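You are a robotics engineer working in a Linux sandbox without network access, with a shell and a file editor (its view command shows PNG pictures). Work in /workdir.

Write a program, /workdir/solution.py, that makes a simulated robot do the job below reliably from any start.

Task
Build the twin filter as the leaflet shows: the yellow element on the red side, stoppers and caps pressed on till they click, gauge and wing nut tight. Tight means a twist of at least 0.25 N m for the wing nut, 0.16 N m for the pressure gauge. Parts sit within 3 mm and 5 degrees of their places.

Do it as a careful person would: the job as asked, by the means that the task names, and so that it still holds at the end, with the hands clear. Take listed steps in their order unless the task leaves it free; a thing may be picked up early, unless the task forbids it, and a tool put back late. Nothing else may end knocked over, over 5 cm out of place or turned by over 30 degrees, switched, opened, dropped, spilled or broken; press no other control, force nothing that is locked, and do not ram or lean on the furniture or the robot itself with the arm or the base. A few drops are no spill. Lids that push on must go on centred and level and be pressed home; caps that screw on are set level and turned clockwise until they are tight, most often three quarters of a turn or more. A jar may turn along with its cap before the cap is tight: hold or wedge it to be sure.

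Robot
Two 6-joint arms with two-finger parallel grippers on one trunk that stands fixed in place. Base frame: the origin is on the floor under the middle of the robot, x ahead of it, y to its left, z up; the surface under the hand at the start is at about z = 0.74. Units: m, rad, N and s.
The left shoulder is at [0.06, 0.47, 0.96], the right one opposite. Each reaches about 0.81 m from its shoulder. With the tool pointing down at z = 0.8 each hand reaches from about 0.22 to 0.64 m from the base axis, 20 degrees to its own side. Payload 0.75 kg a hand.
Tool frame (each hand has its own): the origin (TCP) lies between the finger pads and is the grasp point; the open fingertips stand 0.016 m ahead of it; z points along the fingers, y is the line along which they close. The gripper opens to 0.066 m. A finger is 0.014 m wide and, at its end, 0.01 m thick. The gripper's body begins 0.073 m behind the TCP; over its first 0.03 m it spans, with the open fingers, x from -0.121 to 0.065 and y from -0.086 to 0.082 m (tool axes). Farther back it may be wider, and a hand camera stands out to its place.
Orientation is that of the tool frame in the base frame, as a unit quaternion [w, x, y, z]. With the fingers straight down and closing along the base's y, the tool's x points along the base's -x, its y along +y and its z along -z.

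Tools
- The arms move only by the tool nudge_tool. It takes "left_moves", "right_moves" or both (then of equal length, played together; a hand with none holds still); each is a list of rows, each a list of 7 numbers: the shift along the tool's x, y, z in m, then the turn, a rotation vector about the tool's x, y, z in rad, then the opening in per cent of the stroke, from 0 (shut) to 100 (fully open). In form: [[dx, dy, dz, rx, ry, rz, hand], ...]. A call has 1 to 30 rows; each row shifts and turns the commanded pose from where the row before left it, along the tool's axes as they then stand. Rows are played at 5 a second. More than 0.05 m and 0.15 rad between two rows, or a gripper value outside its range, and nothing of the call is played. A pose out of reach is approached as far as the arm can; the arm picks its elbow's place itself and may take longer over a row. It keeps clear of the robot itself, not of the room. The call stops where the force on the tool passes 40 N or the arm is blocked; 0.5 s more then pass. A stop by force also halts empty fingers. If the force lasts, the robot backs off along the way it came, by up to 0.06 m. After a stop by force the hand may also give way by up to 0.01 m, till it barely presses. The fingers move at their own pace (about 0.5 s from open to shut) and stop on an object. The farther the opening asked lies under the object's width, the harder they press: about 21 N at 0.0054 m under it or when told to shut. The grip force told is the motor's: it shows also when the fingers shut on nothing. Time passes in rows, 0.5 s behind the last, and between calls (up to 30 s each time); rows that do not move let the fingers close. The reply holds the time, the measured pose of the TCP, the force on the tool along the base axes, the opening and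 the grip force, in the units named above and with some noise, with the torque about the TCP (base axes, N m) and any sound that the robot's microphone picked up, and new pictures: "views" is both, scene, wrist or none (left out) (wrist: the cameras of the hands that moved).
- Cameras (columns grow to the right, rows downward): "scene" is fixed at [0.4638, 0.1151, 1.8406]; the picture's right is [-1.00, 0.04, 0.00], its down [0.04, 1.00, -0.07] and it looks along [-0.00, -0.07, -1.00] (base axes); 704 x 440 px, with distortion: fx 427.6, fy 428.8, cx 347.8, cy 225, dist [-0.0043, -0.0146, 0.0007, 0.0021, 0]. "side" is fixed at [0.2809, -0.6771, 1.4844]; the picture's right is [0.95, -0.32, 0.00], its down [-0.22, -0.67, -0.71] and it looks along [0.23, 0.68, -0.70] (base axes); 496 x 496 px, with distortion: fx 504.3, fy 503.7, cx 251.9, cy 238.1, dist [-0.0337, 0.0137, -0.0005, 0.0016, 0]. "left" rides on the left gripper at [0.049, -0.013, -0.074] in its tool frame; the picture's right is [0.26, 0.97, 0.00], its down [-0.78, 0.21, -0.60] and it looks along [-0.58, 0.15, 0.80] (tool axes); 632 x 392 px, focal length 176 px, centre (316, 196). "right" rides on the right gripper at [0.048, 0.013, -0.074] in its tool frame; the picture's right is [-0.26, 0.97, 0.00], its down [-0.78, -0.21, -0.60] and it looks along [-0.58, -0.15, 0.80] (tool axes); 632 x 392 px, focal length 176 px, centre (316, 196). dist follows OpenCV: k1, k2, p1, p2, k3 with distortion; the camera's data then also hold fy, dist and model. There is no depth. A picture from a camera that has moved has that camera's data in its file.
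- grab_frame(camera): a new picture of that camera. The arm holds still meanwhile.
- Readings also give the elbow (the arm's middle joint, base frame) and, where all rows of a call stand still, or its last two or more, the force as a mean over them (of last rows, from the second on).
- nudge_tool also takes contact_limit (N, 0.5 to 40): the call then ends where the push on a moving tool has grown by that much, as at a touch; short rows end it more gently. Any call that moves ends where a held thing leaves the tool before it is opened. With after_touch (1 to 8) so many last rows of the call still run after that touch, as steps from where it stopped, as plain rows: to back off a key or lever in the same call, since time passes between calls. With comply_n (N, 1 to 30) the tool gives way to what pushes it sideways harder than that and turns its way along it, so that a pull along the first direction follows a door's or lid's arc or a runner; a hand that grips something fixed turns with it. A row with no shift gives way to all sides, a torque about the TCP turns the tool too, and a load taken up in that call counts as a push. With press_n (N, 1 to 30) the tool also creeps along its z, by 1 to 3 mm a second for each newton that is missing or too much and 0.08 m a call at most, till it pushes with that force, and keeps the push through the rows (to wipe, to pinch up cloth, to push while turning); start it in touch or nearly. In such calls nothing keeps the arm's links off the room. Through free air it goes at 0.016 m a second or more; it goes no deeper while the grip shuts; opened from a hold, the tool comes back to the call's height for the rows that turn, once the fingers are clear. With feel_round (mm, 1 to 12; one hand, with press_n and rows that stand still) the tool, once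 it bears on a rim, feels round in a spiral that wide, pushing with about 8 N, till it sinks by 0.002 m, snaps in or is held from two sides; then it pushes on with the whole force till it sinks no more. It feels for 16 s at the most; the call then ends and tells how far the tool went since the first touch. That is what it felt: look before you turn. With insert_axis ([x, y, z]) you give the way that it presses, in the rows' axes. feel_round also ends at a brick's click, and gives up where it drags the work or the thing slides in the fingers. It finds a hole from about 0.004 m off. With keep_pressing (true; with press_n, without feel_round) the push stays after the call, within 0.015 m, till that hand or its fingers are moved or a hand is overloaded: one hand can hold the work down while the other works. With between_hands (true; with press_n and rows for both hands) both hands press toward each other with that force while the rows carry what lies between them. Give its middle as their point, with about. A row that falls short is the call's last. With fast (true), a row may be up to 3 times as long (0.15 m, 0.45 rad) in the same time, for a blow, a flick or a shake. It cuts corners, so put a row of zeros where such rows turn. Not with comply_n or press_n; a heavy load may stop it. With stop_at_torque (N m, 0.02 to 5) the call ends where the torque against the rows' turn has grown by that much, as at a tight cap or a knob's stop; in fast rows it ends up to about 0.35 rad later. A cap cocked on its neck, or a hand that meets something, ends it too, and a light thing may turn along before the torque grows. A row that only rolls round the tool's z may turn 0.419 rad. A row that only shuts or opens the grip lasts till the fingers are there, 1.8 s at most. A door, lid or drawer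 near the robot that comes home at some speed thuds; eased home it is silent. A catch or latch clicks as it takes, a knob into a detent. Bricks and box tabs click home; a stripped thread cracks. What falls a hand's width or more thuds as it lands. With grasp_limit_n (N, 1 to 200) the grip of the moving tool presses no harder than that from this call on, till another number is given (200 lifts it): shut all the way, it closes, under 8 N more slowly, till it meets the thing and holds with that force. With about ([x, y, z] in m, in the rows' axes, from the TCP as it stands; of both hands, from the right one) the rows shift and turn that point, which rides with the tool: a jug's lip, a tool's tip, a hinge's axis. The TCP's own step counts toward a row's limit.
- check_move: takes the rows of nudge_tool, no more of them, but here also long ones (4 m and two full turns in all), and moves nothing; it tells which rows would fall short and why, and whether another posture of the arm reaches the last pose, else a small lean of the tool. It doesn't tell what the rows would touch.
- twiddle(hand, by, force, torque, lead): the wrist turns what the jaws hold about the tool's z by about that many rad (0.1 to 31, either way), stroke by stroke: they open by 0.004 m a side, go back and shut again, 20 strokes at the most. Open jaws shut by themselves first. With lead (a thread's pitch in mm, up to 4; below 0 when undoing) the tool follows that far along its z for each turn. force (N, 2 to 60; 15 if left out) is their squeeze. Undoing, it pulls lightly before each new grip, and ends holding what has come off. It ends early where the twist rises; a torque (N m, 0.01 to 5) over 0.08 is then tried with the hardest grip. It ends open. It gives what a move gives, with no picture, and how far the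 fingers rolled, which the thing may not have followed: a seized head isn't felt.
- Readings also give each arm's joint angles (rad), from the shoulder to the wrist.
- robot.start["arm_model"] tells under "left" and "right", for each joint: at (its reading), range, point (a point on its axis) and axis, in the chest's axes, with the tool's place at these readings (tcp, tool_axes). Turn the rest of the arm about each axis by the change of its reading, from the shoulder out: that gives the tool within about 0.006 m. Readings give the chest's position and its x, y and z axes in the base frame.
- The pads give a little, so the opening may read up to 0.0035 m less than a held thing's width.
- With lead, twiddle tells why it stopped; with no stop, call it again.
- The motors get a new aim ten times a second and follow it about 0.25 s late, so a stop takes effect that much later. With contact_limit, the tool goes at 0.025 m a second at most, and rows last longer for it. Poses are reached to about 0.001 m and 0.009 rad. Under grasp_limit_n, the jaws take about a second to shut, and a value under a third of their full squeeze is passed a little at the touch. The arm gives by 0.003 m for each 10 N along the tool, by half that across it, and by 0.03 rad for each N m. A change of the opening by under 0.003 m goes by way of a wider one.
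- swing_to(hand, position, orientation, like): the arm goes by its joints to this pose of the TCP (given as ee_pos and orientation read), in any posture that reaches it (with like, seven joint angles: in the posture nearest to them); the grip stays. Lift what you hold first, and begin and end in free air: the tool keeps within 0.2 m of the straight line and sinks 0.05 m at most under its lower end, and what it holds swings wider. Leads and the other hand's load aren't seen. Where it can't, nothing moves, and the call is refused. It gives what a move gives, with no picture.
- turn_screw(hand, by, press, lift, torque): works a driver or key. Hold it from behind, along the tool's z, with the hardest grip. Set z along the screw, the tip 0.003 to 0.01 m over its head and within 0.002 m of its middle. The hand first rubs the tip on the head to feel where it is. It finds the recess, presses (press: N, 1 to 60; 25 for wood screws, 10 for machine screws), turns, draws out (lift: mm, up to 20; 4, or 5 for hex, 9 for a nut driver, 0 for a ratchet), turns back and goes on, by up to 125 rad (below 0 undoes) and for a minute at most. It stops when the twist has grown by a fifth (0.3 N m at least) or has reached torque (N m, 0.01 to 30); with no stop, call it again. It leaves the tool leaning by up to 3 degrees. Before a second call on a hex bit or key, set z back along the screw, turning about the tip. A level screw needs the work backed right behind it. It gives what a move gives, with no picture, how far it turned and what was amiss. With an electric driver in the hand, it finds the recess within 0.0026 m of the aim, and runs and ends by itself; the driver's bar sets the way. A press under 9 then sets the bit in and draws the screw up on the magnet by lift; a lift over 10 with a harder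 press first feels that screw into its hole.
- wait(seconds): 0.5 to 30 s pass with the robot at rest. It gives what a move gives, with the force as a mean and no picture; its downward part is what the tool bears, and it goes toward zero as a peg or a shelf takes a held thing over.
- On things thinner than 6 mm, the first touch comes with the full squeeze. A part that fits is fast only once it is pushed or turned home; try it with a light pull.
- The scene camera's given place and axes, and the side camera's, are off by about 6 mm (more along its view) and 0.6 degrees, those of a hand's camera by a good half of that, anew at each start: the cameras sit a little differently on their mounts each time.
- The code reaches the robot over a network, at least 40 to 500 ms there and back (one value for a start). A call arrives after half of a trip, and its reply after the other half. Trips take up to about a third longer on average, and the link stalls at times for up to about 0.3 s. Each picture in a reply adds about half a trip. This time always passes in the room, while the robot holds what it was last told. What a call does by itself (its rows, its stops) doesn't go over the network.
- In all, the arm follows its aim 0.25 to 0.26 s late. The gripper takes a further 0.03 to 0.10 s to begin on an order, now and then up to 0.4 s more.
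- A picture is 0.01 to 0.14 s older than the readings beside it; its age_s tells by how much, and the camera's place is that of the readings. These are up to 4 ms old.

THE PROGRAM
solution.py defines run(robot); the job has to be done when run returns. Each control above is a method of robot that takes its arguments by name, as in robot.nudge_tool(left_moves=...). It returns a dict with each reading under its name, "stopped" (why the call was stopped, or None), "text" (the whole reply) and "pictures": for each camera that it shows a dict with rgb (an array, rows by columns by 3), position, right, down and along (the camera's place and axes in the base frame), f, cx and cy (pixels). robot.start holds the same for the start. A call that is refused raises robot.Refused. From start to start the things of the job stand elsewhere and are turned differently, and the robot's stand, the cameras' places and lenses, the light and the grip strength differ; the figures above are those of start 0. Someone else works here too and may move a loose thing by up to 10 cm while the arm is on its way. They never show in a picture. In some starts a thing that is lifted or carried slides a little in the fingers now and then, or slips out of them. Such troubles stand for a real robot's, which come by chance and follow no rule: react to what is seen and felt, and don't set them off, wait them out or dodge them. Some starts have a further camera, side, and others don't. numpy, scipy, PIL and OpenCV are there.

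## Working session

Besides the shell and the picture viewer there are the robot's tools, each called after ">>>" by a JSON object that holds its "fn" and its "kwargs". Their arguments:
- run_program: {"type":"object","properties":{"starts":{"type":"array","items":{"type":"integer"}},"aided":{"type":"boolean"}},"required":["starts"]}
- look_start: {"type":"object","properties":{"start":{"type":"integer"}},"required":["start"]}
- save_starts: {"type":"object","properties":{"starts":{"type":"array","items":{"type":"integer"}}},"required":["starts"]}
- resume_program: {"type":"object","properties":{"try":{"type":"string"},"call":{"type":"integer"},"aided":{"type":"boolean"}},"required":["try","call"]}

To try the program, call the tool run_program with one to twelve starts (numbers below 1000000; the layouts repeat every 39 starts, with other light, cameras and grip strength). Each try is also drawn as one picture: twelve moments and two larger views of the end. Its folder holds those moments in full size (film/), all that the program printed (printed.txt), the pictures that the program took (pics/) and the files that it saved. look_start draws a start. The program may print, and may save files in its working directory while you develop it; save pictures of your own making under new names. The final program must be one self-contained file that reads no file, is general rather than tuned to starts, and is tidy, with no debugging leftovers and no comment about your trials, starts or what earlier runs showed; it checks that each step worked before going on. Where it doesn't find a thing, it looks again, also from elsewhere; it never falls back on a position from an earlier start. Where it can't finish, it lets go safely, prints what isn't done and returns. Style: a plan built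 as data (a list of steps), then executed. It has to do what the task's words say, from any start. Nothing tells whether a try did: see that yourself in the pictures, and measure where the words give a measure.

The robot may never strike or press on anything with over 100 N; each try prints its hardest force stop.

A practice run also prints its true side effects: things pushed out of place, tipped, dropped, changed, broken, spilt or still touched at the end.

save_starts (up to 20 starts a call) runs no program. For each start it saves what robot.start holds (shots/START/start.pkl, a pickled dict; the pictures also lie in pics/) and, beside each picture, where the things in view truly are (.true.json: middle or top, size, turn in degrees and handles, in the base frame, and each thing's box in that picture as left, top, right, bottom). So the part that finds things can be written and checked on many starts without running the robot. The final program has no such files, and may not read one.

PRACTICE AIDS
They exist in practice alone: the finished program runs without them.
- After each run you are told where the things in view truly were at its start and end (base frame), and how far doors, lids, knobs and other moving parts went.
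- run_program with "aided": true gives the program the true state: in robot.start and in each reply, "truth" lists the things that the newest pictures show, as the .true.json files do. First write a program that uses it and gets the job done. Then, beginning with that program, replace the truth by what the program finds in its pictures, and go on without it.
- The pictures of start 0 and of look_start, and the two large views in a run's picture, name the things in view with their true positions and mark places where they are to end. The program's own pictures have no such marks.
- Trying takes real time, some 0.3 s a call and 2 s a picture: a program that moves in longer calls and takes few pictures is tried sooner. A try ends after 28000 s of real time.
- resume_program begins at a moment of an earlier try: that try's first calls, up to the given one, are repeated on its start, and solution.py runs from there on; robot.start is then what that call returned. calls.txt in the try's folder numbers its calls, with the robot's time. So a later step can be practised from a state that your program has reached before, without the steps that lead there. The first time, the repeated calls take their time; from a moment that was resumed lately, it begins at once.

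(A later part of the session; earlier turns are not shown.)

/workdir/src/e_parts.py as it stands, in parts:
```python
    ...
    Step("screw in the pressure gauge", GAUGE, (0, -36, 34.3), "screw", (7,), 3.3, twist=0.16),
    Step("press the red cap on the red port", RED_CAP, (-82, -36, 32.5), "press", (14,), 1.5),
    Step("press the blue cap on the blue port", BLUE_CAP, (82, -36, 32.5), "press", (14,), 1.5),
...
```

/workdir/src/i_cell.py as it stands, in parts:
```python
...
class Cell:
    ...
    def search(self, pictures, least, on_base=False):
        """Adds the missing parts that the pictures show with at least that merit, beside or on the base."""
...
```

```bash
cd /workdir && cat > dev/names.py <<'E'
"""undefined globals and unknown attribute names"""
import sys,dis,builtins,types,glob,re,ast
sys.path[:0]=['/workdir/dev','/workdir/src']
import rig3,importlib
defined=set();used={}
for f in sorted(glob.glob('/workdir/src/*.py')):
    m=importlib.import_module(f.split('/')[-1][:-3]);src=open(f).read()
    def walk(c):
        for i in dis.get_instructions(c):
            if i.opname=='LOAD_GLOBAL' and not hasattr(m,i.argval) and not hasattr(builtins,i.argval): print('undefined',f,i.argval,i.positions.lineno)
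        for k in c.co_consts:
            if isinstance(k,types.CodeType): walk(k)
    walk(compile(src,f,'exec'))
    for n in ast.walk(ast.parse('\n'.join(l for l in src.split('\n') if not l.endswith('#dev')))):
        if isinstance(n,(ast.FunctionDef,ast.ClassDef)): defined.add(n.name)
        if isinstance(n,ast.Attribute): (defined.add(n.attr) if isinstance(n.ctx,ast.Store) else used.setdefault(n.attr,f))
        if isinstance(n,ast.Name): (defined.add(n.id) if isinstance(n.ctx,ast.Store) and n.id.isupper() else used.setdefault(n.id,f))
print('unused',[d for d in defined if d not in used and not d.startswith('__')])
E
python dev/names.py
python - <<'E'
p='/workdir/dev/rig3.py';s=open(p).read()
s=s.replace("""    def say(s,*a): print(f'[{s.n} {s.now:.0f}s]',*a,file=s.t,flush=True)""","""    troubles=0;most=14
    def say(s,*a):
        print(f'[{s.n} {s.now:.0f}s]',*a,file=s.t,flush=True)
        s.troubles+=str(a[0]).startswith('TROUBLE')
        if s.troubles==s.most: s.troubles+=1;raise RuntimeError('too many troubles')""")
open(p,'w').write(s)
E
```

```text
unused ['FINGER_COUNT', 'wrap']
```

>>> {"fn": "run_program", "kwargs": {"starts": [1,10,11,13], "aided": true}}

```text
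start 1: the program ran to its end; ended at 1352 s after 547 calls; force stops 0; side effects: none; picture: runs/012_start1/film.png
truly, at the start (base frame, m): filter base middle [0.37, 0.15, 0.832], turned -90.0 degrees; seal ring middle [0.576, 0.319, 0.742], turned 23.0 degrees; yellow filter element middle [0.431, 0.479, 0.777], turned 93.0 degrees; polished tube middle [0.509, 0.135, 0.797], turned 49.0 degrees; tube lid middle [0.557, -0.1, 0.755], turned -103.0 degrees; seal ring middle [0.238, 0.186, 0.742], turned -170.0 degrees; white filter element middle [0.433, 0.359, 0.777], turned -31.0 degrees; polished tube middle [0.254, 0.26, 0.797], turned 178.0 degrees; tube lid middle [0.593, -0.202, 0.755], turned 126.0 degrees; blue yoke middle [0.41, -0.283, 0.751], turned 78.0 degrees; green stopper middle [0.381, 0.543, 0.753], turned -102.0 degrees; red port cap middle [0.492, 0.24, 0.749], turned -20.0 degrees; green stopper middle [0.245, 0.339, 0.762], turned 65.0 degrees; blue port cap middle [0.564, -0.03, 0.749], turned 103.0 degrees; wing nut middle [0.309, -0.123, 0.762], turned -134.0 degrees; pressure gauge middle [0.536, 0.049, 0.757], turned -71.0 degrees
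truly, at the end (base frame, m): filter base middle [0.354, 0.153, 0.832], turned -91.0 degrees; seal ring middle [0.576, 0.319, 0.742], turned 23.0 degrees; yellow filter element middle [0.431, 0.479, 0.777], turned 93.0 degrees; polished tube middle [0.509, 0.135, 0.797], turned 49.0 degrees; tube lid middle [0.557, -0.1, 0.755], turned -103.0 degrees; seal ring middle [0.373, 0.21, 0.772], turned -110.0 degrees; white filter element middle [0.433, 0.359, 0.777], turned -31.0 degrees; polished tube middle [0.252, 0.262, 0.797], turned 174.0 degrees; tube lid middle [0.593, -0.202, 0.755], turned 126.0 degrees; blue yoke middle [0.41, -0.283, 0.751], turned 78.0 degrees; green stopper middle [0.381, 0.543, 0.753], turned -102.0 degrees; red port cap middle [0.319, 0.235, 0.783], turned 10.0 degrees; green stopper middle [0.245, 0.339, 0.762], turned 65.0 degrees; blue port cap middle [0.316, 0.071, 0.782], turned 158.0 degrees; wing nut middle [0.309, -0.123, 0.762], turned -134.0 degrees; pressure gauge middle [0.318, 0.153, 0.793], turned -130.0 degrees
Trying again: no hand can get at the seal ring.
Trying again: no hand can get at the seal ring.
Trying again: no hand can get at the seal ring.
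Trying again: no hand can get at the seal ring.
Trying again: no hand can get at the seal ring.
Trying again: no hand can get at the seal ring.
Trying again: no hand can get at the seal ring.
Trying again: no hand can get at the seal ring.
Trying again: no hand can get at the seal ring.
Trying again: no hand can get at the seal ring.
Trying again: no hand can get at the seal ring.
Trying again: no hand can get at the seal ring.
Not done: lay a seal ring on the blue side.
Not done: set the yellow element on the red side.
Not done: set the white element on the blue side.
Not done: press a stopper into the yellow element.
Not done: press a stopper into the white element.
Not done: set a tube on the red side.
Not done: set a tube on the blue side.
Not done: put a lid on the red side.
Not done: put a lid on the blue side.
Not done: lay the yoke over the rod and the lids.
Not done: screw on the wing nut.

start 10: the program ran to its end; ended at 2812 s after 1362 calls; force stops 0; side effects: none; picture: runs/012_start10/film.png
truly, at the start (base frame, m): filter base middle [0.375, 0.026, 0.832], turned -90.0 degrees; seal ring middle [0.252, 0.348, 0.748], turned 31.0 degrees; yellow filter element middle [0.509, 0.032, 0.777], turned 28.0 degrees; polished tube middle [0.441, -0.169, 0.797], turned 109.0 degrees; tube lid middle [0.45, -0.267, 0.755], turned -166.0 degrees; seal ring middle [0.389, 0.247, 0.754], turned -14.0 degrees; white filter element middle [0.532, 0.294, 0.777], turned -166.0 degrees; polished tube middle [0.502, -0.07, 0.797], turned -12.0 degrees; tube lid middle [0.626, -0.188, 0.755], turned 121.0 degrees; blue yoke middle [0.348, -0.319, 0.762], turned -88.0 degrees; green stopper middle [0.527, 0.179, 0.753], turned -147.0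 degrees; red port cap middle [0.518, -0.316, 0.749], turned 43.0 degrees; green stopper middle [0.523, 0.389, 0.753], turned 33.0 degrees; blue port cap middle [0.513, -0.148, 0.749], turned -109.0 degrees; wing nut middle [0.255, 0.051, 0.753], turned -158.0 degrees; pressure gauge middle [0.251, -0.047, 0.757], turned -122.0 degrees
truly, at the end (base frame, m): filter base middle [0.427, -0.018, 0.832], turned -104.0 degrees; seal ring middle [0.458, 0.034, 0.772], turned 87.0 degrees; polished tube middle [0.43, -0.078, 0.832], turned 124.0 degrees; tube lid middle [0.459, 0.034, 0.897], turned -55.0 degrees; seal ring middle [0.43, -0.078, 0.772], turned -36.0 degrees; white filter element middle [0.43, -0.079, 0.824], turned 134.0 degrees; polished tube middle [0.458, 0.035, 0.832], turned -12.0 degrees; tube lid middle [0.43, -0.078, 0.897], turned 136.0 degrees; blue yoke middle [0.444, -0.023, 0.908], turned 76.0 degrees; red port cap middle [0.412, 0.07, 0.783], turned 0.0 degrees; green stopper middle [0.459, 0.034, 0.865], turned -22.0 degrees; blue port cap middle [0.372, -0.088, 0.782], turned 178.0 degrees; wing nut middle [0.444, -0.022, 0.927], turned -149.0 degrees; pressure gauge middle [0.392, -0.009, 0.794], turned -70.0 degrees
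Trying again: the left arm was stopped: stopped in row 5 (left hand): the held thing left the tool; the commanded pose is now the measured one.
Trying again: the jaws did not close on the wing nut.
Trying again: the jaws did not close on the wing nut.
Trying again: the jaws did not close on the wing nut.
Trying again: the jaws did not close on the wing nut.
Trying again: the jaws did not close on the wing nut.
Trying again: the jaws did not close on the wing nut.
Trying again: the jaws did not close on the wing nut.
Trying again: the jaws did not close on the wing nut.
Trying again: the jaws did not close on the wing nut.
Trying again: the jaws did not close on the wing nut.
Trying again: the jaws did not close on the wing nut.
Not done: screw on the wing nut.

start 11: the program ran to its end; ended at 2457 s after 1378 calls; force stops 0; side effects: none; picture: runs/012_start11/film.png
truly, at the start (base frame, m): filter base middle [0.375, -0.011, 0.832], turned -86.0 degrees; seal ring middle [0.299, 0.358, 0.742], turned 49.0 degrees; yellow filter element middle [0.585, 0.209, 0.777], turned -158.0 degrees; polished tube middle [0.625, 0.113, 0.797], turned 155.0 degrees; tube lid middle [0.562, -0.175, 0.755], turned 82.0 degrees; seal ring middle [0.44, 0.388, 0.742], turned 29.0 degrees; white filter element middle [0.481, 0.247, 0.777], turned 8.0 degrees; polished tube middle [0.634, 0.002, 0.797], turned -120.0 degrees; tube lid middle [0.523, -0.085, 0.755], turned -90.0 degrees; blue yoke middle [0.412, -0.321, 0.763], turned 103.0 degrees; green stopper middle [0.561, 0.337, 0.753], turned -69.0 degrees; red port cap middle [0.608, -0.062, 0.749], turned 175.0 degrees; green stopper middle [0.489, 0.157, 0.753], turned -46.0 degrees; blue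 port cap middle [0.498, 0.054, 0.749], turned 15.0 degrees; wing nut middle [0.525, -0.317, 0.753], turned -76.0 degrees; pressure gauge middle [0.584, -0.256, 0.757], turned -23.0 degrees
truly, at the end (base frame, m): filter base middle [0.378, -0.008, 0.832], turned -84.0 degrees; seal ring middle [0.402, -0.064, 0.772], turned -62.0 degrees; yellow filter element middle [0.391, 0.051, 0.824], turned 176.0 degrees; polished tube middle [0.391, 0.051, 0.832], turned 177.0 degrees; tube lid middle [0.39, 0.051, 0.897], turned 104.0 degrees; white filter element middle [0.402, -0.064, 0.824], turned 129.0 degrees; polished tube middle [0.402, -0.064, 0.832], turned -39.0 degrees; tube lid middle [0.403, -0.064, 0.897], turned -70.0 degrees; blue yoke middle [0.397, -0.007, 0.908], turned -83.0 degrees; green stopper middle [0.391, 0.051, 0.865], turned -123.0 degrees; red port cap middle [0.334, 0.07, 0.782], turned 163.0 degrees; green stopper middle [0.402, -0.064, 0.865], turned -40.0 degrees; blue port cap middle [0.35, -0.094, 0.782], turned -24.0 degrees; wing nut middle [0.396, -0.007, 0.927], turned -122.0 degrees; pressure gauge middle [0.342, -0.012, 0.792], turned 44.0 degrees
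Trying again: no wing nut is in sight.
The twin filter is built.

start 13: the program crashed; ended at 3134 s after 1601 calls; force stops 0; side effects: none; picture: runs/012_start13/film.png
truly, at the start (base frame, m): filter base middle [0.363, -0.03, 0.832], turned -93.0 degrees; seal ring middle [0.298, 0.317, 0.742], turned 2.0 degrees; yellow filter element middle [0.513, 0.197, 0.777], turned 128.0 degrees; polished tube middle [0.601, -0.09, 0.797], turned 65.0 degrees; tube lid middle [0.459, -0.305, 0.755], turned 9.0 degrees; seal ring middle [0.235, 0.007, 0.742], turned 18.0 degrees; white filter element middle [0.435, 0.332, 0.777], turned -38.0 degrees; polished tube middle [0.51, -0.102, 0.797], turned 77.0 degrees; tube lid middle [0.571, -0.216, 0.755], turned -85.0 degrees; blue yoke middle [0.328, -0.372, 0.755], turned 174.0 degrees; green stopper middle [0.39, 0.134, 0.762], turned -42.0 degrees; red port cap middle [0.433, -0.464, 0.749], turned 167.0 degrees; green stopper middle [0.478, 0.0, 0.753], turned -159.0 degrees; blue port cap middle [0.468, -0.236, 0.749], turned 168.0 degrees; wing nut middle [0.627, -0.376, 0.753], turned 97.0 degrees; pressure gauge middle [0.498, -0.39, 0.757], turned 135.0 degrees
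truly, at the end (base frame, m): filter base middle [0.396, 0.003, 0.832], turned -96.0 degrees; seal ring middle [0.419, 0.059, 0.772], turned 145.0 degrees; yellow filter element middle [0.419, 0.059, 0.824], turned 93.0 degrees; polished tube middle [0.408, -0.056, 0.832], turned 149.0 degrees; tube lid middle [0.42, 0.06, 0.897], turned -31.0 degrees; seal ring middle [0.407, -0.056, 0.772], turned 9.0 degrees; white filter element middle [0.408, -0.056, 0.824], turned 103.0 degrees; polished tube middle [0.419, 0.06, 0.832], turned 118.0 degrees; tube lid middle [0.409, -0.056, 0.897], turned -59.0 degrees; blue yoke middle [0.414, 0.001, 0.908], turned -96.0 degrees; green stopper middle [0.419, 0.059, 0.865], turned -51.0 degrees; red port cap middle [0.368, 0.088, 0.782], turned 134.0 degrees; green stopper middle [0.408, -0.056, 0.865], turned -93.0 degrees; blue port cap middle [0.352, -0.075, 0.782], turned -138.0 degrees; wing nut middle [0.413, 0.002, 0.927], turned 127.0 degrees; pressure gauge middle [0.36, 0.007, 0.792], turned -60.0 degrees
 the right fingers met something.
Trying again: the right arm was stopped: stopped in row 5 (right hand): the held thing left the tool; the commanded pose is now the measured one.
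Trying again: the jaws did not close on the wing nut.
Trying again: the jaws did not close on the wing nut.
Trying again: the jaws did not close on the wing nut.
Trying again: the jaws did not close on the wing nut.
Trying again: the jaws did not close on the wing nut.
Trying again: the jaws did not close on the wing nut.
Trying again: the jaws did not close on the wing nut.
Trying again: the right arm was stopped: stopped in row 3 (right hand): the held thing left the tool; the commanded pose is now the measured one.
Trying again: the jaws did not close on the wing nut.
Trying again: the jaws did not close on the wing nut.
Traceback (most recent call last):
  File "/workdir/src/l_job.py", line 134, in run
    self.work_on(step)
    ~~~~~~~~~~~~^^^^^^
  File "/workdir/src/l_job.py", line 69, in work_on
    return self.screw(self.part_of(step))
           ~~~~~~~~~~^^^^^^^^^^^^^^^^^^^^
  File "/workdir/src/l_job.py", line 40, in screw
    seat = hand.regrasp(part, grip, tool)
  File "/workdir/src/j_handling.py", line 324, in regrasp
    self.take_hold(part, grip, pose @ tool, inverse(tool))
    ~~~~~~~~~~~~~~^^^^^^^^^^^^^^^^^^^^^^^^^^^^^^^^^^^^^^^^
  File "/workdir/src/j_handling.py", line 100, in take_hold
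    raise Lost(f"the jaws did not close on the {part.kind.name}")
c_arm.Lost: the jaws did not close on the wing nut

During handling of the above exception, another exception occurred:

Traceback (most recent call last):
  File "solution.py", line 3, in run
    def run(robot): rig3.main(robot)
                    ~~~~~~~~~^^^^^^^
  File "/workdir/dev/rig3.py", line 111, in main
    try: l_job.run(P)
         ~~~~~~~~~^^^
  File "/workdir/src/l_job.py", line 148, in run
    job.run()
    ~~~~~~~^^
  File "/workdir/src/l_job.py", line 138, in run
    cell.robot.say('TROUBLE', trouble)  #dev
    ~~~~~~~~~~~~~~^^^^^^^^^^^^^^^^^^^^
  File "/workdir/dev/rig3.py", line 68, in say
    if s.troubles==s.most: s.troubles+=1;raise RuntimeError('too many troubles')
                                         ^^^^^^^^^^^^^^^^^^^^^^^^^^^^^^^^^^^^^^^
RuntimeError: too many troubles
```

```bash
cd /workdir; wc -l runs/012*/log.txt; du -sh runs/012*; df -h . | tail -1; for s in 10 11 13; do echo == $s; grep -E "MOVE|DONE|TROUBLE|STUCK|WRONG|weak|STOCK|END|SLID" runs/012_start$s/log.txt | grep -v "MOVE screw on\|did not close on the wing" | sed 's/np.float64//g; s/press the //; s/ on the.*side//' | cut -c1-130 | head -48; done
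```

```text
   349 runs/012_start1/log.txt
  1026 runs/012_start10/log.txt
  1175 runs/012_start11/log.txt
  1273 runs/012_start13/log.txt
  3823 total
119M	runs/012_start1
219M	runs/012_start10
189M	runs/012_start11
250M	runs/012_start13
/dev/vda        252G  3.5G   78G   5% /
== 10
[55 168s] STOCK missing []
[55 168s] MOVE screw in the pressure gauge | left pressure gauge cost 3.0  cpu 31
[161 369s] DONE screw in the pressure gauge true [-0.1 -0.1  2.2] tilt 0 ([0.378, 0.03], -93.0)
[163 375s] MOVE red cap on the red port | right red port cap cost 1.9  cpu 37
[193 423s] DONE red cap on the red port true [-0.3  0.6  1.5] tilt 0 ([0.378, 0.031], -93.0)
[196 435s] MOVE blue cap on the blue port | right blue port cap cost 1.6  cpu 40
[226 485s] DONE blue cap on the blue port true [-0.   0.2  0.5] tilt 0 ([0.378, 0.031], -93.0)
[228 491s] MOVE lay a seal ring | left seal ring cost 1.2  cpu 42
[274 556s] DONE lay a seal ring true [ 1.   0.2 -0.3] tilt 0 ([0.378, 0.031], -93.0)
[277 564s] MOVE lay a seal ring | left seal ring cost 2.3  cpu 47
[312 616s]   STUCK
[322 628s]   STUCK
[337 646s] DONE lay a seal ring true [ 0.1  0.3 -0.3] tilt 0 ([0.378, 0.03], -93.0)
[341 659s] MOVE set the yellow element | left yellow filter element cost 1.1  cpu 53
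[373 709s] DONE set the yellow element true [-0.1  1.2  0.5] tilt 0 ([0.378, 0.03], -93.0)
[375 714s] MOVE set the white element | left white filter element cost 0.9  cpu 56
[404 760s] DONE set the white element true [0.1 0.3 0.5] tilt 0 ([0.378, 0.03], -93.0)
[407 770s] MOVE press a stopper into the yellow element | left green stopper cost 0.5  cpu 60
[431 809s] DONE press a stopper into the yellow element true [-0.1  1.2  0.5] tilt 0 ([0.378, 0.03], -93.0)
[433 814s] MOVE press a stopper into the white element | left green stopper cost 0.9  cpu 62
[461 860s] DONE press a stopper into the white element true [0.1 0.3 0.5] tilt 0 ([0.378, 0.03], -93.0)
[464 870s] MOVE set a tube | right polished tube cost 1.8  cpu 66
[509 938s] DONE set a tube true [-1.1  1.1 -0.3] tilt 0 ([0.378, 0.03], -93.0)
[512 947s] MOVE set a tube | right polished tube cost 0.7  cpu 71
[550 1005s] DONE set a tube true [ 0.1  0.3 -0.3] tilt 0 ([0.378, 0.031], -93.0)
[552 1011s] MOVE put a lid | right tube lid cost 1.5  cpu 74
[581 1058s] DONE put a lid true [-0.1  1.2  0.2] tilt 0 ([0.378, 0.031], -93.0)
[584 1068s] MOVE put a lid | right tube lid cost 1.4  cpu 77
[616 1117s] DONE put a lid true [-0.9  0.2  0.2] tilt 0 ([0.378, 0.031], -93.0)
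[618 1123s] MOVE lay the yoke over the rod and the lids | right blue yoke cost 1.2  cpu 82
[656 1184s] DONE lay the yoke over the rod and the lids true [2.  1.3 0.2] tilt 0 ([0.378, 0.031], -93.0)
[1036 1844s] TROUBLE the left arm was stopped: stopped in row 5 (left hand): the held thing left the tool; the commanded pose is n
[1060 1908s] STOCK missing []
[1088 1987s]   weak wing nut 0.34 498/212 fitted true-est [ 0. -1. -2.] tilt 0
[1088 1987s] STOCK missing []
[1116 2063s]   weak wing nut 0.40 318/212 fitted true-est [-1. -0. -2.] tilt 0
[1116 2063s] STOCK missing []
[1146 2143s]   weak wing nut 0.32 454/212 fitted true-est [-1.  0. -2.] tilt 0
[1146 2143s] STOCK missing []
[1176 2255s]   weak wing nut 0.34 393/212 fitted true-est [ 0. -1. -2.] tilt 0
[1176 2255s] STOCK missing []
[1206 2348s]   weak wing nut 0.32 413/212 fitted true-est [ 0. -0. -2.] tilt 0
[1206 2348s] STOCK missing []
[1234 2439s]   weak wing nut 0.37 498/212 fitted true-est [ 0. -0. -2.] tilt 0
[1234 2439s] STOCK missing []
[1263 2520s]   weak wing nut 0.36 464/212 fitted true-est [ 1.  0. -2.] tilt 0
[1263 2520s] STOCK missing []
[1292 2603s]   weak wing nut 0.37 462/212 fitted true-est [ 0.  0. -2.] tilt 0
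== 11
[59 186s]   skip wing nut 0.61 [593. 209. 749.] tilt 90 true-est [ -61. -521.    4.] tilt 0 WRONG
[59 186s] STOCK missing ['wing nut']
[59 186s] MOVE screw in the pressure gauge | right pressure gauge cost 3.1  cpu 41
[274 572s] DONE screw in the pressure gauge true [0.6 0.9 0.2] tilt 0 ([0.38, -0.008], -86.0)
[277 582s] MOVE red cap on the red port | right red port cap cost 2.9  cpu 49
[313 638s] DONE red cap on the red port true [ 0.5 -0.   0.5] tilt 0 ([0.379, -0.009], -85.0)
[316 648s] MOVE blue cap on the blue port | left blue port cap cost 1.6  cpu 52
[341 693s]   held 0.71 81 SLID [ 0.6  0.2 -0.6 -1.1  4.5  0.5] op 23.0
[352 708s] DONE blue cap on the blue port true [ 0.1 -0.3  0.5] tilt 0 ([0.379, -0.009], -85.0)
[355 718s] MOVE lay a seal ring | left seal ring cost 1.2  cpu 55
[400 786s]   STUCK
[402 788s]   held 0.71 212 SLID [ 0.4  0.  -2.6  0.5 14.1 -0.2] op 52.5
[421 813s] DONE lay a seal ring true [ 0.6  0.3 -0.3] tilt 0 ([0.378, -0.008], -84.0)
[424 820s] MOVE lay a seal ring | left seal ring cost 5.8 ('to', array([520.,  12.])) cpu 63
[449 865s] DONE lay a seal ring true [-115.4    0.3   -0.3] tilt 0 ([0.378, -0.008], -84.0)
[451 871s] MOVE lay a seal ring | right seal ring cost 2.3  cpu 65
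[497 942s] DONE lay a seal ring true [ 0.2  0.2 -0.3] tilt 0 ([0.378, -0.008], -84.0)
[500 950s] MOVE set the yellow element | left yellow filter element cost 0.8  cpu 69
[541 1011s] DONE set the yellow element true [0.6 0.3 0.5] tilt 0 ([0.378, -0.008], -84.0)
[543 1017s] MOVE set the white element | left white filter element cost 2.1  cpu 73
[574 1074s] DONE set the white element true [0.2 0.2 0.5] tilt 0 ([0.378, -0.008], -84.0)
[577 1085s] MOVE press a stopper into the yellow element | left green stopper cost 0.6  cpu 77
[605 1130s] DONE press a stopper into the yellow element true [0.7 1.3 0.5] tilt 0 ([0.378, -0.008], -84.0)
[607 1135s] MOVE press a stopper into the white element | left green stopper cost 1.2  cpu 81
[631 1176s] DONE press a stopper into the white element true [0.2 0.2 0.5] tilt 0 ([0.378, -0.008], -84.0)
[634 1185s] MOVE set a tube | left polished tube cost 1.5  cpu 85
[676 1251s] DONE set a tube true [ 0.7  1.3 -0.3] tilt 0 ([0.378, -0.008], -84.0)
[678 1257s] MOVE set a tube | right polished tube cost 3.2  cpu 89
[730 1334s] DONE set a tube true [ 0.2  0.2 -0.3] tilt 0 ([0.378, -0.008], -84.0)
[733 1344s] MOVE put a lid | right tube lid cost 1.2  cpu 95
[760 1388s] DONE put a lid true [-0.3  1.4  0.2] tilt 0 ([0.378, -0.008], -84.0)
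[763 1398s] MOVE put a lid | right tube lid cost 1.2  cpu 97
[796 1452s] DONE put a lid true [-0.8  0.3  0.2] tilt 0 ([0.378, -0.008], -84.0)
[798 1458s] MOVE lay the yoke over the rod and the lids | right blue yoke cost 1.2  cpu 102
[846 1530s] DONE lay the yoke over the rod and the lids true [-0.   1.3  0.2] tilt 0 ([0.378, -0.008], -84.0)
[848 1536s] TROUBLE no wing nut is in sight
[867 1592s] STOCK missing []
[1376 2448s] DONE screw on the wing nut true [ 0.9  0.2 -0.3] tilt 0 ([0.378, -0.008], -84.0)
[1378 2457s] END cpu 141
== 13
[56 168s] STOCK missing []
[56 168s] MOVE screw in the pressure gauge | right pressure gauge cost 2.8  cpu 35
[268 547s] DONE screw in the pressure gauge true [ 0.5 -0.1  0.2] tilt 0 ([0.366, -0.03], -94.0)
[271 556s]   weak polished tube 0.38 254/310 None true-est [1. 1. 1.] tilt 0
[271 556s] MOVE red cap on the red port | right red port cap cost 1.2  cpu 44
[307 615s] DONE red cap on the red port true [-0.3  0.6  0.5] tilt 0 ([0.365, -0.031], -93.0)
[310 625s]   weak polished tube 0.37 254/310 None true-est [2. 2. 1.] tilt 0
[310 625s] MOVE blue cap on the blue port | right blue port cap cost 0.7  cpu 48
[345 676s] DONE blue cap on the blue port true [-0.   0.2  0.5] tilt 0 ([0.365, -0.031], -93.0)
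[347 680s]   weak polished tube 0.38 254/310 None true-est [1. 1. 1.] tilt 0
[347 680s] MOVE lay a seal ring | left seal ring cost 1.5  cpu 50
[399 752s] TROUBLE the seal ring does not sit in its place
[418 805s] STOCK missing []
[418 805s] MOVE lay a seal ring | left seal ring cost 1.6  cpu 58
[433 830s]   held 0.63 211 SLID [-0.4  0.4 -1.3 -0.4 13.4  0.2] op 52.8
[466 873s] DONE lay a seal ring true [ 1.   0.2 -0.3] tilt 0 ([0.365, -0.03], -93.0)
[469 882s]   weak polished tube 0.37 254/310 None true-est [ 1. -1.  1.] tilt 0
[469 882s] MOVE lay a seal ring | right seal ring cost 2.4  cpu 62
[504 935s]   STUCK
[506 938s]   held 0.65 207 SLID [-2.   0.3 -2.8 -2.8 11.7  2.6] op 52.2
[527 965s] DONE lay a seal ring true [ 0.2 -0.7 -0.3] tilt 0 ([0.365, -0.03], -93.0)
[531 977s]   weak polished tube 0.38 254/310 None true-est [0. 1. 1.] tilt 0
[531 977s] MOVE set the yellow element | left yellow filter element cost 0.6  cpu 68
[567 1030s] DONE set the yellow element true [-0.   0.2  0.5] tilt 0 ([0.365, -0.03], -93.0)
[569 1036s]   weak polished tube 0.39 254/310 None true-est [1. 1. 1.] tilt 0
[569 1036s] MOVE set the white element | left white filter element cost 2.1  cpu 72
[612 1106s] DONE set the white element true [1.1 0.3 0.5] tilt 0 ([0.365, -0.03], -93.0)
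[615 1117s]   weak polished tube 0.38 254/310 None true-est [ 2. -0.  1.] tilt 0
[615 1117s] MOVE press a stopper into the yellow element | left green stopper cost 0.6  cpu 78
[645 1163s] DONE press a stopper into the yellow element true [1.  0.2 0.5] tilt 0 ([0.365, -0.03], -93.0)
[647 1169s]   weak polished tube 0.38 254/310 None true-est [1. 1. 1.] tilt 0
[647 1169s] MOVE press a stopper into the white element | left green stopper cost 2.5  cpu 82
[649 1176s]   weak polished tube 0.31 139/310 None true-est [9. 0. 0.] tilt 0
[649 1176s] TROUBLE the polished tube seems to have moved
[667 1232s] STOCK missing []
[667 1232s] MOVE press a stopper into the white element | left green stopper cost 2.5  cpu 85
[702 1288s] DONE press a stopper into the white element true [ 1.2 -0.7  0.5] tilt 0 ([0.365, -0.03], -93.0)
[705 1298s]   weak polished tube 0.38 254/310 None true-est [ 1. -1.  1.] tilt 0
[705 1298s] MOVE set a tube | right polished tube cost 1.0  cpu 90
[752 1369s] DONE set a tube true [-0.   0.2 -0.3] tilt 0 ([0.365, -0.03], -93.0)
[755 1378s] MOVE set a tube | right polished tube cost 1.4  cpu 96
[800 1445s] DONE set a tube true [ 0.1  0.3 -0.3] tilt 0 ([0.365, -0.03], -93.0)
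[803 1455s] MOVE put a lid | right tube lid cost 0.9  cpu 100
[830 1500s] DONE put a lid true [-0.   0.2  0.2] tilt 0 ([0.365, -0.03], -93.0)
[833 1510s] MOVE put a lid | right tube lid cost 0.9  cpu 104
[859 1552s] DONE put a lid true [0.1 0.3 0.2] tilt 0 ([0.365, -0.03], -93.0)
[861 1557s] MOVE lay the yoke over the rod and the lids | right blue yoke cost 1.9  cpu 107
[907 1623s] DONE lay the yoke over the rod and the lids true [1.1 0.3 0.2] tilt 0 ([0.365, -0.03], -93.0)
```

View /workdir/runs/012_start11/film.png

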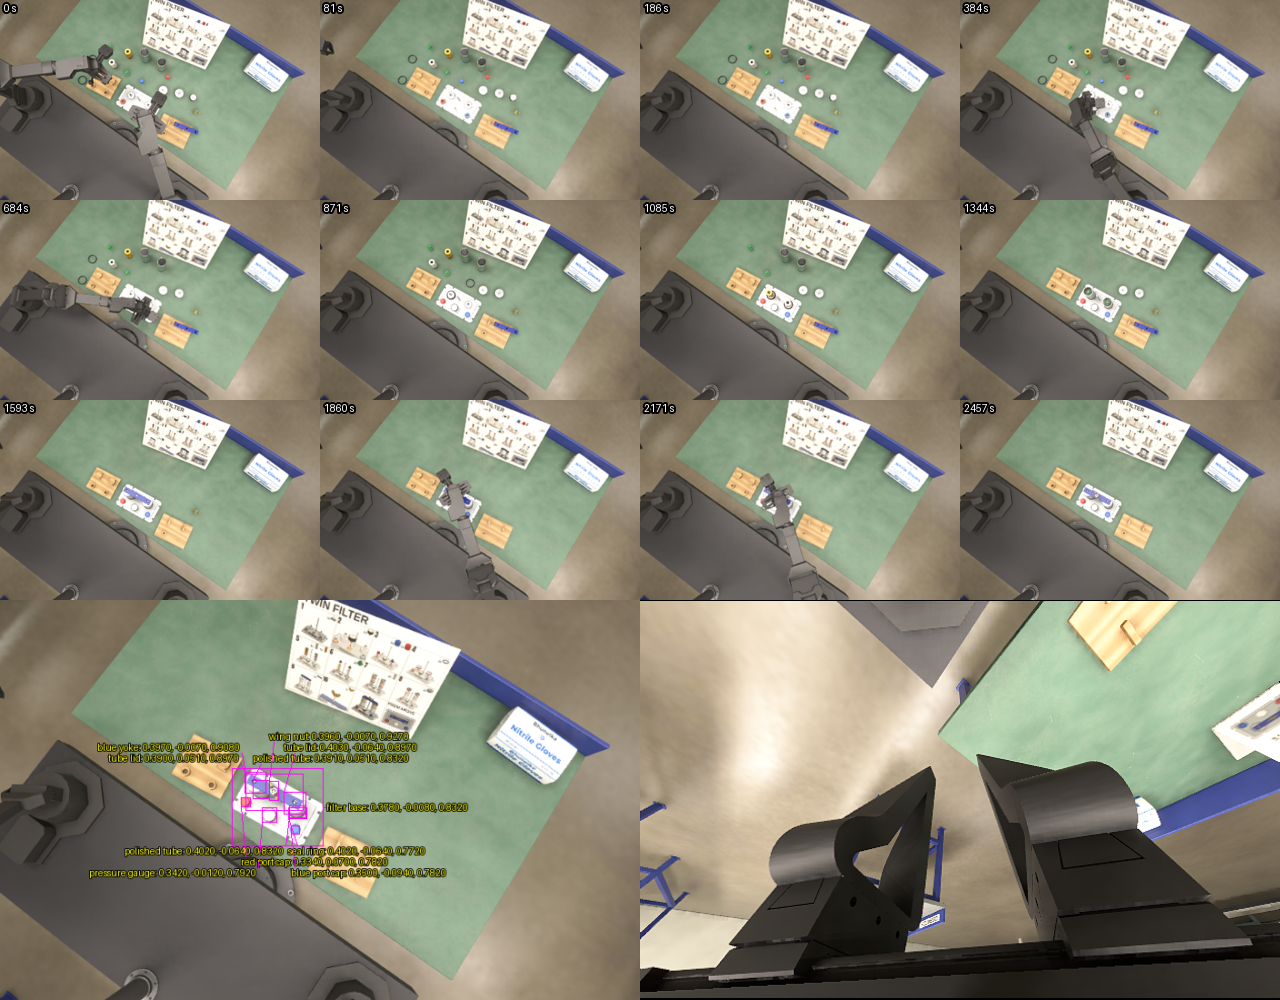

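```bash
cd /workdir && cat > dev/scr.py <<'E'
"""condensed screwing log"""
import sys,re
run,key=sys.argv[1:3];on=False;cur='';out=[]
for l in open(f'/workdir/runs/{run}/log.txt'):
    if 'MOVE' in l or 'DONE' in l: on=key in l
    if key=='nut' and 'DONE lay the yoke' in l: on=True
    if not on: continue
    n=l.split()[0][1:]
    if ' next ' in l: out.append(cur);cur=n+' '+' '.join(l.split()[3:]).replace('run','r').replace('lean','l').replace('turned','T')
    elif m:=re.search(r'turn (\d+) tq (\S+)',l): cur+=' %d'%round(float(m[2])*100)
    elif m:=re.search(r' part (\S+) \[(.*)\] h (\S+)',l): cur+=f' |s{m[1]} yaw{m[2].split()[-1]} h{m[3]}'
    elif m:=re.search(r' base (\S+) \d+ \[(.*)\]',l):
        v=m[2].split()
        if 'T' in cur: cur+=f' b({v[0]},{v[1]},{v[5]})'
    elif m:=re.search(r'gripped (\S+)',l): cur+=f' g{m[1]}:'
    elif 'TROUBLE' in l or 'TEXT' in l: cur+=' !!'+l.split(' ',3)[3][:60].strip()
out.append(cur);print('\n'.join(out[slice(*map(int,sys.argv[3:5]))] if sys.argv[3:] else out))
E
python dev/scr.py 012_start10 gauge; python dev/scr.py 012_start13 gauge; echo; python dev/scr.py 012_start11 nut
```

```text
 g38.5: 10 9 13 7 11 13 4 6 5 6 0
89 left 40 r 150 l 20 T 0 b(0.6,0.9,-0.) |s0.79 yaw0. h3.6 g38.0: 14 11 16 10 15 12 11 10 9 4 5 3 5 7 8
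115 left 40 r 150 l 20 T 150 b(-1.,1.,-0.5) |s0.80 yaw0. h2.8 g38.5: 7 12 8 13 12 11 12 19 6 9 0 2 1 10 5
140 left 40 r 150 l 20 T 300 b(-0.8,1.3,-0.7) |s0.80 yaw0. h2.0 g38.6: 11 12 13 12 13 37 90 102
 g38.2: 6 9 11 11 20 15 10 12 11 5 7 6 9 65
94 right 40 r 150 l 20 T 0 b(3.3,-1.4,-0.2) |s0.78 yaw0. h2.5 g38.3: 1 5 3 8 9 4 10 15 15 14 16 15 8 9 10
118 right 40 r 120 l 20 T 150 b(-0.4,0.1,0.1) |s0.78 yaw-0. h2.7 g38.3: 9 6 11 11 17 20 14 15 12 8 12 9
141 right 40 r 150 l 20 T 270 b(-0.2,0.5,-0.2) |s0.79 yaw0. h1.8 g38.3: 0 2 1 10 7 -6 12 17 19 16 15 13 14 12 10
165 right 40 r 120 l 20 T 420 b(0.2,-0.1,0.2) |s0.76 yaw-0. h1.8 g38.6: 9 10 8 8 14 18 10 13 11 8 9 11
188 right 40 r 120 l 20 T 540 b(-0.8,-0.1,0.) |s0.82 yaw-0. h1.4 g38.0: 5 10 10 12 19 12 18 5 11 15 17 12
209 right 40 r 120 l 20 T 660 b(0.8,0.2,-0.1) |s0.80 yaw0. h1.0 g38.3: 8 8 11 10 14 11 12 11 11 12 8 6
231 right 40 r 120 l 20 T 780 b(-0.3,-0.3,-0.1) |s0.77 yaw0. h0.5 g38.5: 9 12 7 14 4 17 15 15 17 8 10 6
252 right 40 r 120 l 20 T 900 b(0.2,0.4,0.3) |s0.80 yaw0. h0.1 g38.2: 8 23 30 41 82 80

 !!no wing nut is in sight g17.0: 9 0 8 10 7 7 3 6 5 13 12 13 9 10 16
905 right 48 r 90 l 20 T 0 b(0.2,-1.1,0.1) |s0.76 yaw20.9 h7.6 g46.9: 5 6 5 10 7 10 14 -2 13
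923 right 18 r 105 l 10 T 90 b(0.5,0.2,0.) |s0.71 yaw-0.7 h7.4 g17.0: 2 5 5 10 8 9 10 8 10 8 13
945 right 48 r 90 l 20 T 200 b(0.,-0.2,-0.1) |s0.74 yaw1.6 h6.6 g46.9: 7 8 11 9 12 13 11 14 12
963 right 18 r 90 l 10 T 290 b(0.6,-0.8,0.1) |s0.74 yaw-0.7 h6.3 g17.0: 7 5 9 7 9 9 7 7 12
984 right 48 r 90 l 20 T 380 b(-0.1,0.8,-0.) |s0.73 yaw2.9 h6.4 g47.0: 3 3 3 6 8 11 14 12 14
1002 right 18 r 90 l 10 T 470 b(-0.9,-0.1,0.1) |s0.75 yaw-0.4 h5.7 g17.1: 8 4 5 9 9 6 10 11 12
1021 right 48 r 90 l 10 T 560 b(0.4,0.1,-0.1) |s0.72 yaw3.1 h5.8 g47.1: 9 8 9 9 11 8 14 7 12
1040 right 18 r 90 l 10 T 650 b(0.2,-0.2,-0.1) |s0.73 yaw-0.3 h5.1 g17.0: 10 6 10 9 5 9 9 8 11
1059 right 48 r 90 l 10 T 740 b(-0.1,0.5,0.) |s0.72 yaw22.1 h5.4 g46.6: 6 5 7 2 9 9 8 11 10
1077 right 18 r 120 l 20 T 830 b(-0.3,-0.2,0.1) |s0.71 yaw-0.5 h4.7 g17.3: 9 3 7 6 7 3 12 12 9 15 15 18
1100 right 48 r 90 l 20 T 950 b(0.7,-0.4,-0.2) |s0.72 yaw23.2 h4.5 g46.9: 4 6 6 10 7 10 13 16 18
1119 right 18 r 105 l 10 T 1040 b(-0.6,-0.2,0.1) |s0.71 yaw-1. h4.1 g17.1: 5 6 6 2 3 11 8 10 10 7 10
1141 right 48 r 90 l 20 T 1150 b(-0.3,0.5,-0.1) |s0.73 yaw22.5 h4.0 g47.2: 7 3 8 5 4 12 12 15 17
1161 right 18 r 120 l 30 T 1240 b(-0.3,-0.4,-0.) |s0.71 yaw-0.8 h3.3 g17.0: 11 0 5 8 9 13 14 17 12 10 22 16
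1182 right 48 r 75 l 10 T 1360 b(0.5,-0.,0.1) |s0.72 yaw21.3 h3.3 g47.2: 2 10 10 8 8 7 10 16
1200 right 18 r 120 l 20 T 1440 b(0.5,-0.1,-0.2) |s0.68 yaw-0.4 h2.9 g16.9: 7 6 6 5 8 11 14 10 12 14 16 2
1222 right 48 r 75 l 10 T 1560 b(0.,0.1,-0.) |s0.73 yaw19.6 h2.7 g47.0: 7 6 8 6 10 7 8 11
1239 right 18 r 120 l 30 T 1640 b(-0.1,0.1,0.) |s0.74 yaw0.1 h2.4 g17.1: 8 4 -3 5 6 12 13 12 7 16 17 16
1260 right 48 r 75 l 10 T 1760 b(-0.1,-0.1,0.2) |s0.73 yaw21.4 h1.7 g46.9: 7 6 10 4 9 10 13 9
1277 right 18 r 120 l 20 T 1840 b(-0.1,-0.1,-0.1) |s0.69 yaw-1. h1.1 g17.0: 6 6 -3 6 5 9 15 12 13 13 10 12
1300 right 48 r 90 l 30 T 1960 b(0.2,0.7,-0.1) |s0.71 yaw23. h1.0 g47.0: 4 5 1 10 15 14 10 14 17
1318 right 18 r 105 l 10 T 2050 b(0.5,-0.9,0.) |s0.70 yaw-0.7 h1.1 g16.7: 6 6 6 8 5 2 7 11 10 10 12
1338 right 48 r 90 l 20 T 2160 b(-0.6,-0.2,-0.1) |s0.72 yaw22.7 h0.7 g47.0: 5 6 2 11 17 20 28 32 44
1356 right 18 r 105 l 10 T 2250 b(0.5,0.4,0.1) |s0.70 yaw0.4 h0.1 g17.0: 7 4 27 41 55 48 65 66
```

```bash
cd /workdir && python dev/scr.py 012_start10 nut 12 22; echo; python dev/scr.py 012_start13 nut 10 40 | cut -c1-200; grep -A14 "^\[14[0-9] " runs/012_start10/log.txt | grep -E "turn|TEXT|at grasp" | head -20
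```

```text
1020 left 48 r 180 l 0 T 1980 b(-1.,0.5,-0.) |s0.76 yaw0.3 h1.1 g46.6: 16 19 22 31 37 45 53 !!['stopped in row 5 (left hand): the held thing left the tool !!the left arm was stopped: stopped in row 5 (left hand): the
1060 left 48 r 180 l 0 T 0 b(-0.3,0.2,-0.1) |s0.40 yaw-12.2 h1.0 g0.3: !!the jaws did not close on the wing nut
1088 left 48 r 180 l 0 T 0 b(0.1,-0.3,-0.2) |s0.38 yaw-11.8 h1.1 g0.0: !!the jaws did not close on the wing nut
1116 left 48 r 150 l 20 T 0 b(-0.3,0.6,-0.1) |s0.45 yaw-3.9 h0.0 g0.0: !!the jaws did not close on the wing nut
1146 left 48 r 135 l 20 T 0 b(-0.3,0.2,-0.2) |s0.44 yaw4. h0.5 g0.2: !!the jaws did not close on the wing nut
1176 left 48 r 135 l 20 T 0 b(0.,-0.9,-0.1) |s0.44 yaw-0.7 h1.2 g0.1: !!the jaws did not close on the wing nut
1206 left 48 r 135 l 30 T 0 b(-0.1,0.,0.1) |s0.36 yaw3.5 h-0.0 g15.3: !!the jaws did not close on the wing nut
1234 left 48 r 135 l 30 T 0 b(-0.2,-0.6,-0.1) |s0.41 yaw-17.1 h0.0 g0.0: !!the jaws did not close on the wing nut
1263 left 48 r 135 l 40 T 0 b(0.2,0.6,-0.2) |s0.41 yaw-9.7 h-0.2 g0.2: !!the jaws did not close on the wing nut
1292 left 48 r 135 l 40 T 0 b(-0.3,-0.9,-0.4) |s0.36 yaw-6. h0.2 g0.0: !!the jaws did not close on the wing nut

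[140 333s]   next left 40 run 150 lean 20 turned 300
[148 350s]   at grasp 3 [ 0.5  0.5 -3.1 -0.2 -0.1  0.1]
[151 354s]     turn 10 tq 0.11 [-0.2  0.7  1.7] tilt 0.5 F [  7. -10.   0.] op 38.6 
[152 355s]     turn 20 tq 0.12 [0.1 0.2 1.3] tilt 0.7 F [ 5. -9.  0.] op 38.6 
[153 356s]     turn 30 tq 0.13 [0.3 0.8 1.6] tilt 0.9 F [ 4. -8.  1.] op 38.6 
[154 358s]     turn 40 tq 0.12 [0.3 0.7 1.5] tilt 0.7 F [ 7. -9. -1.] op 38.6 
[155 359s]     turn 50 tq 0.13 [0.4 0.8 1.7] tilt 0.7 F [ 6. -9. -0.] op 38.6 
[156 361s]     turn 60 tq 0.37 [0.2 0.1 0.8] tilt 0.6 F [  6. -11.  -2.] op 38.6 
[157 362s]     turn 70 tq 0.90 [-0.9  3.2  1.6] tilt 1.6 F [ 3. -6. -1.] op 38.2 
[158 364s]     turn 73 tq 1.02 [-2.4  5.6  2.4] tilt 1.7 F [ 4. -4. -1.] op 38.2 Traceback (most recent call last):
  File "/workdir/dev/scr.py", line 8, in <module>
    n=l.split()[0][1:]
      ~~~~~~~~~^^^
IndexError: list index out of range
```

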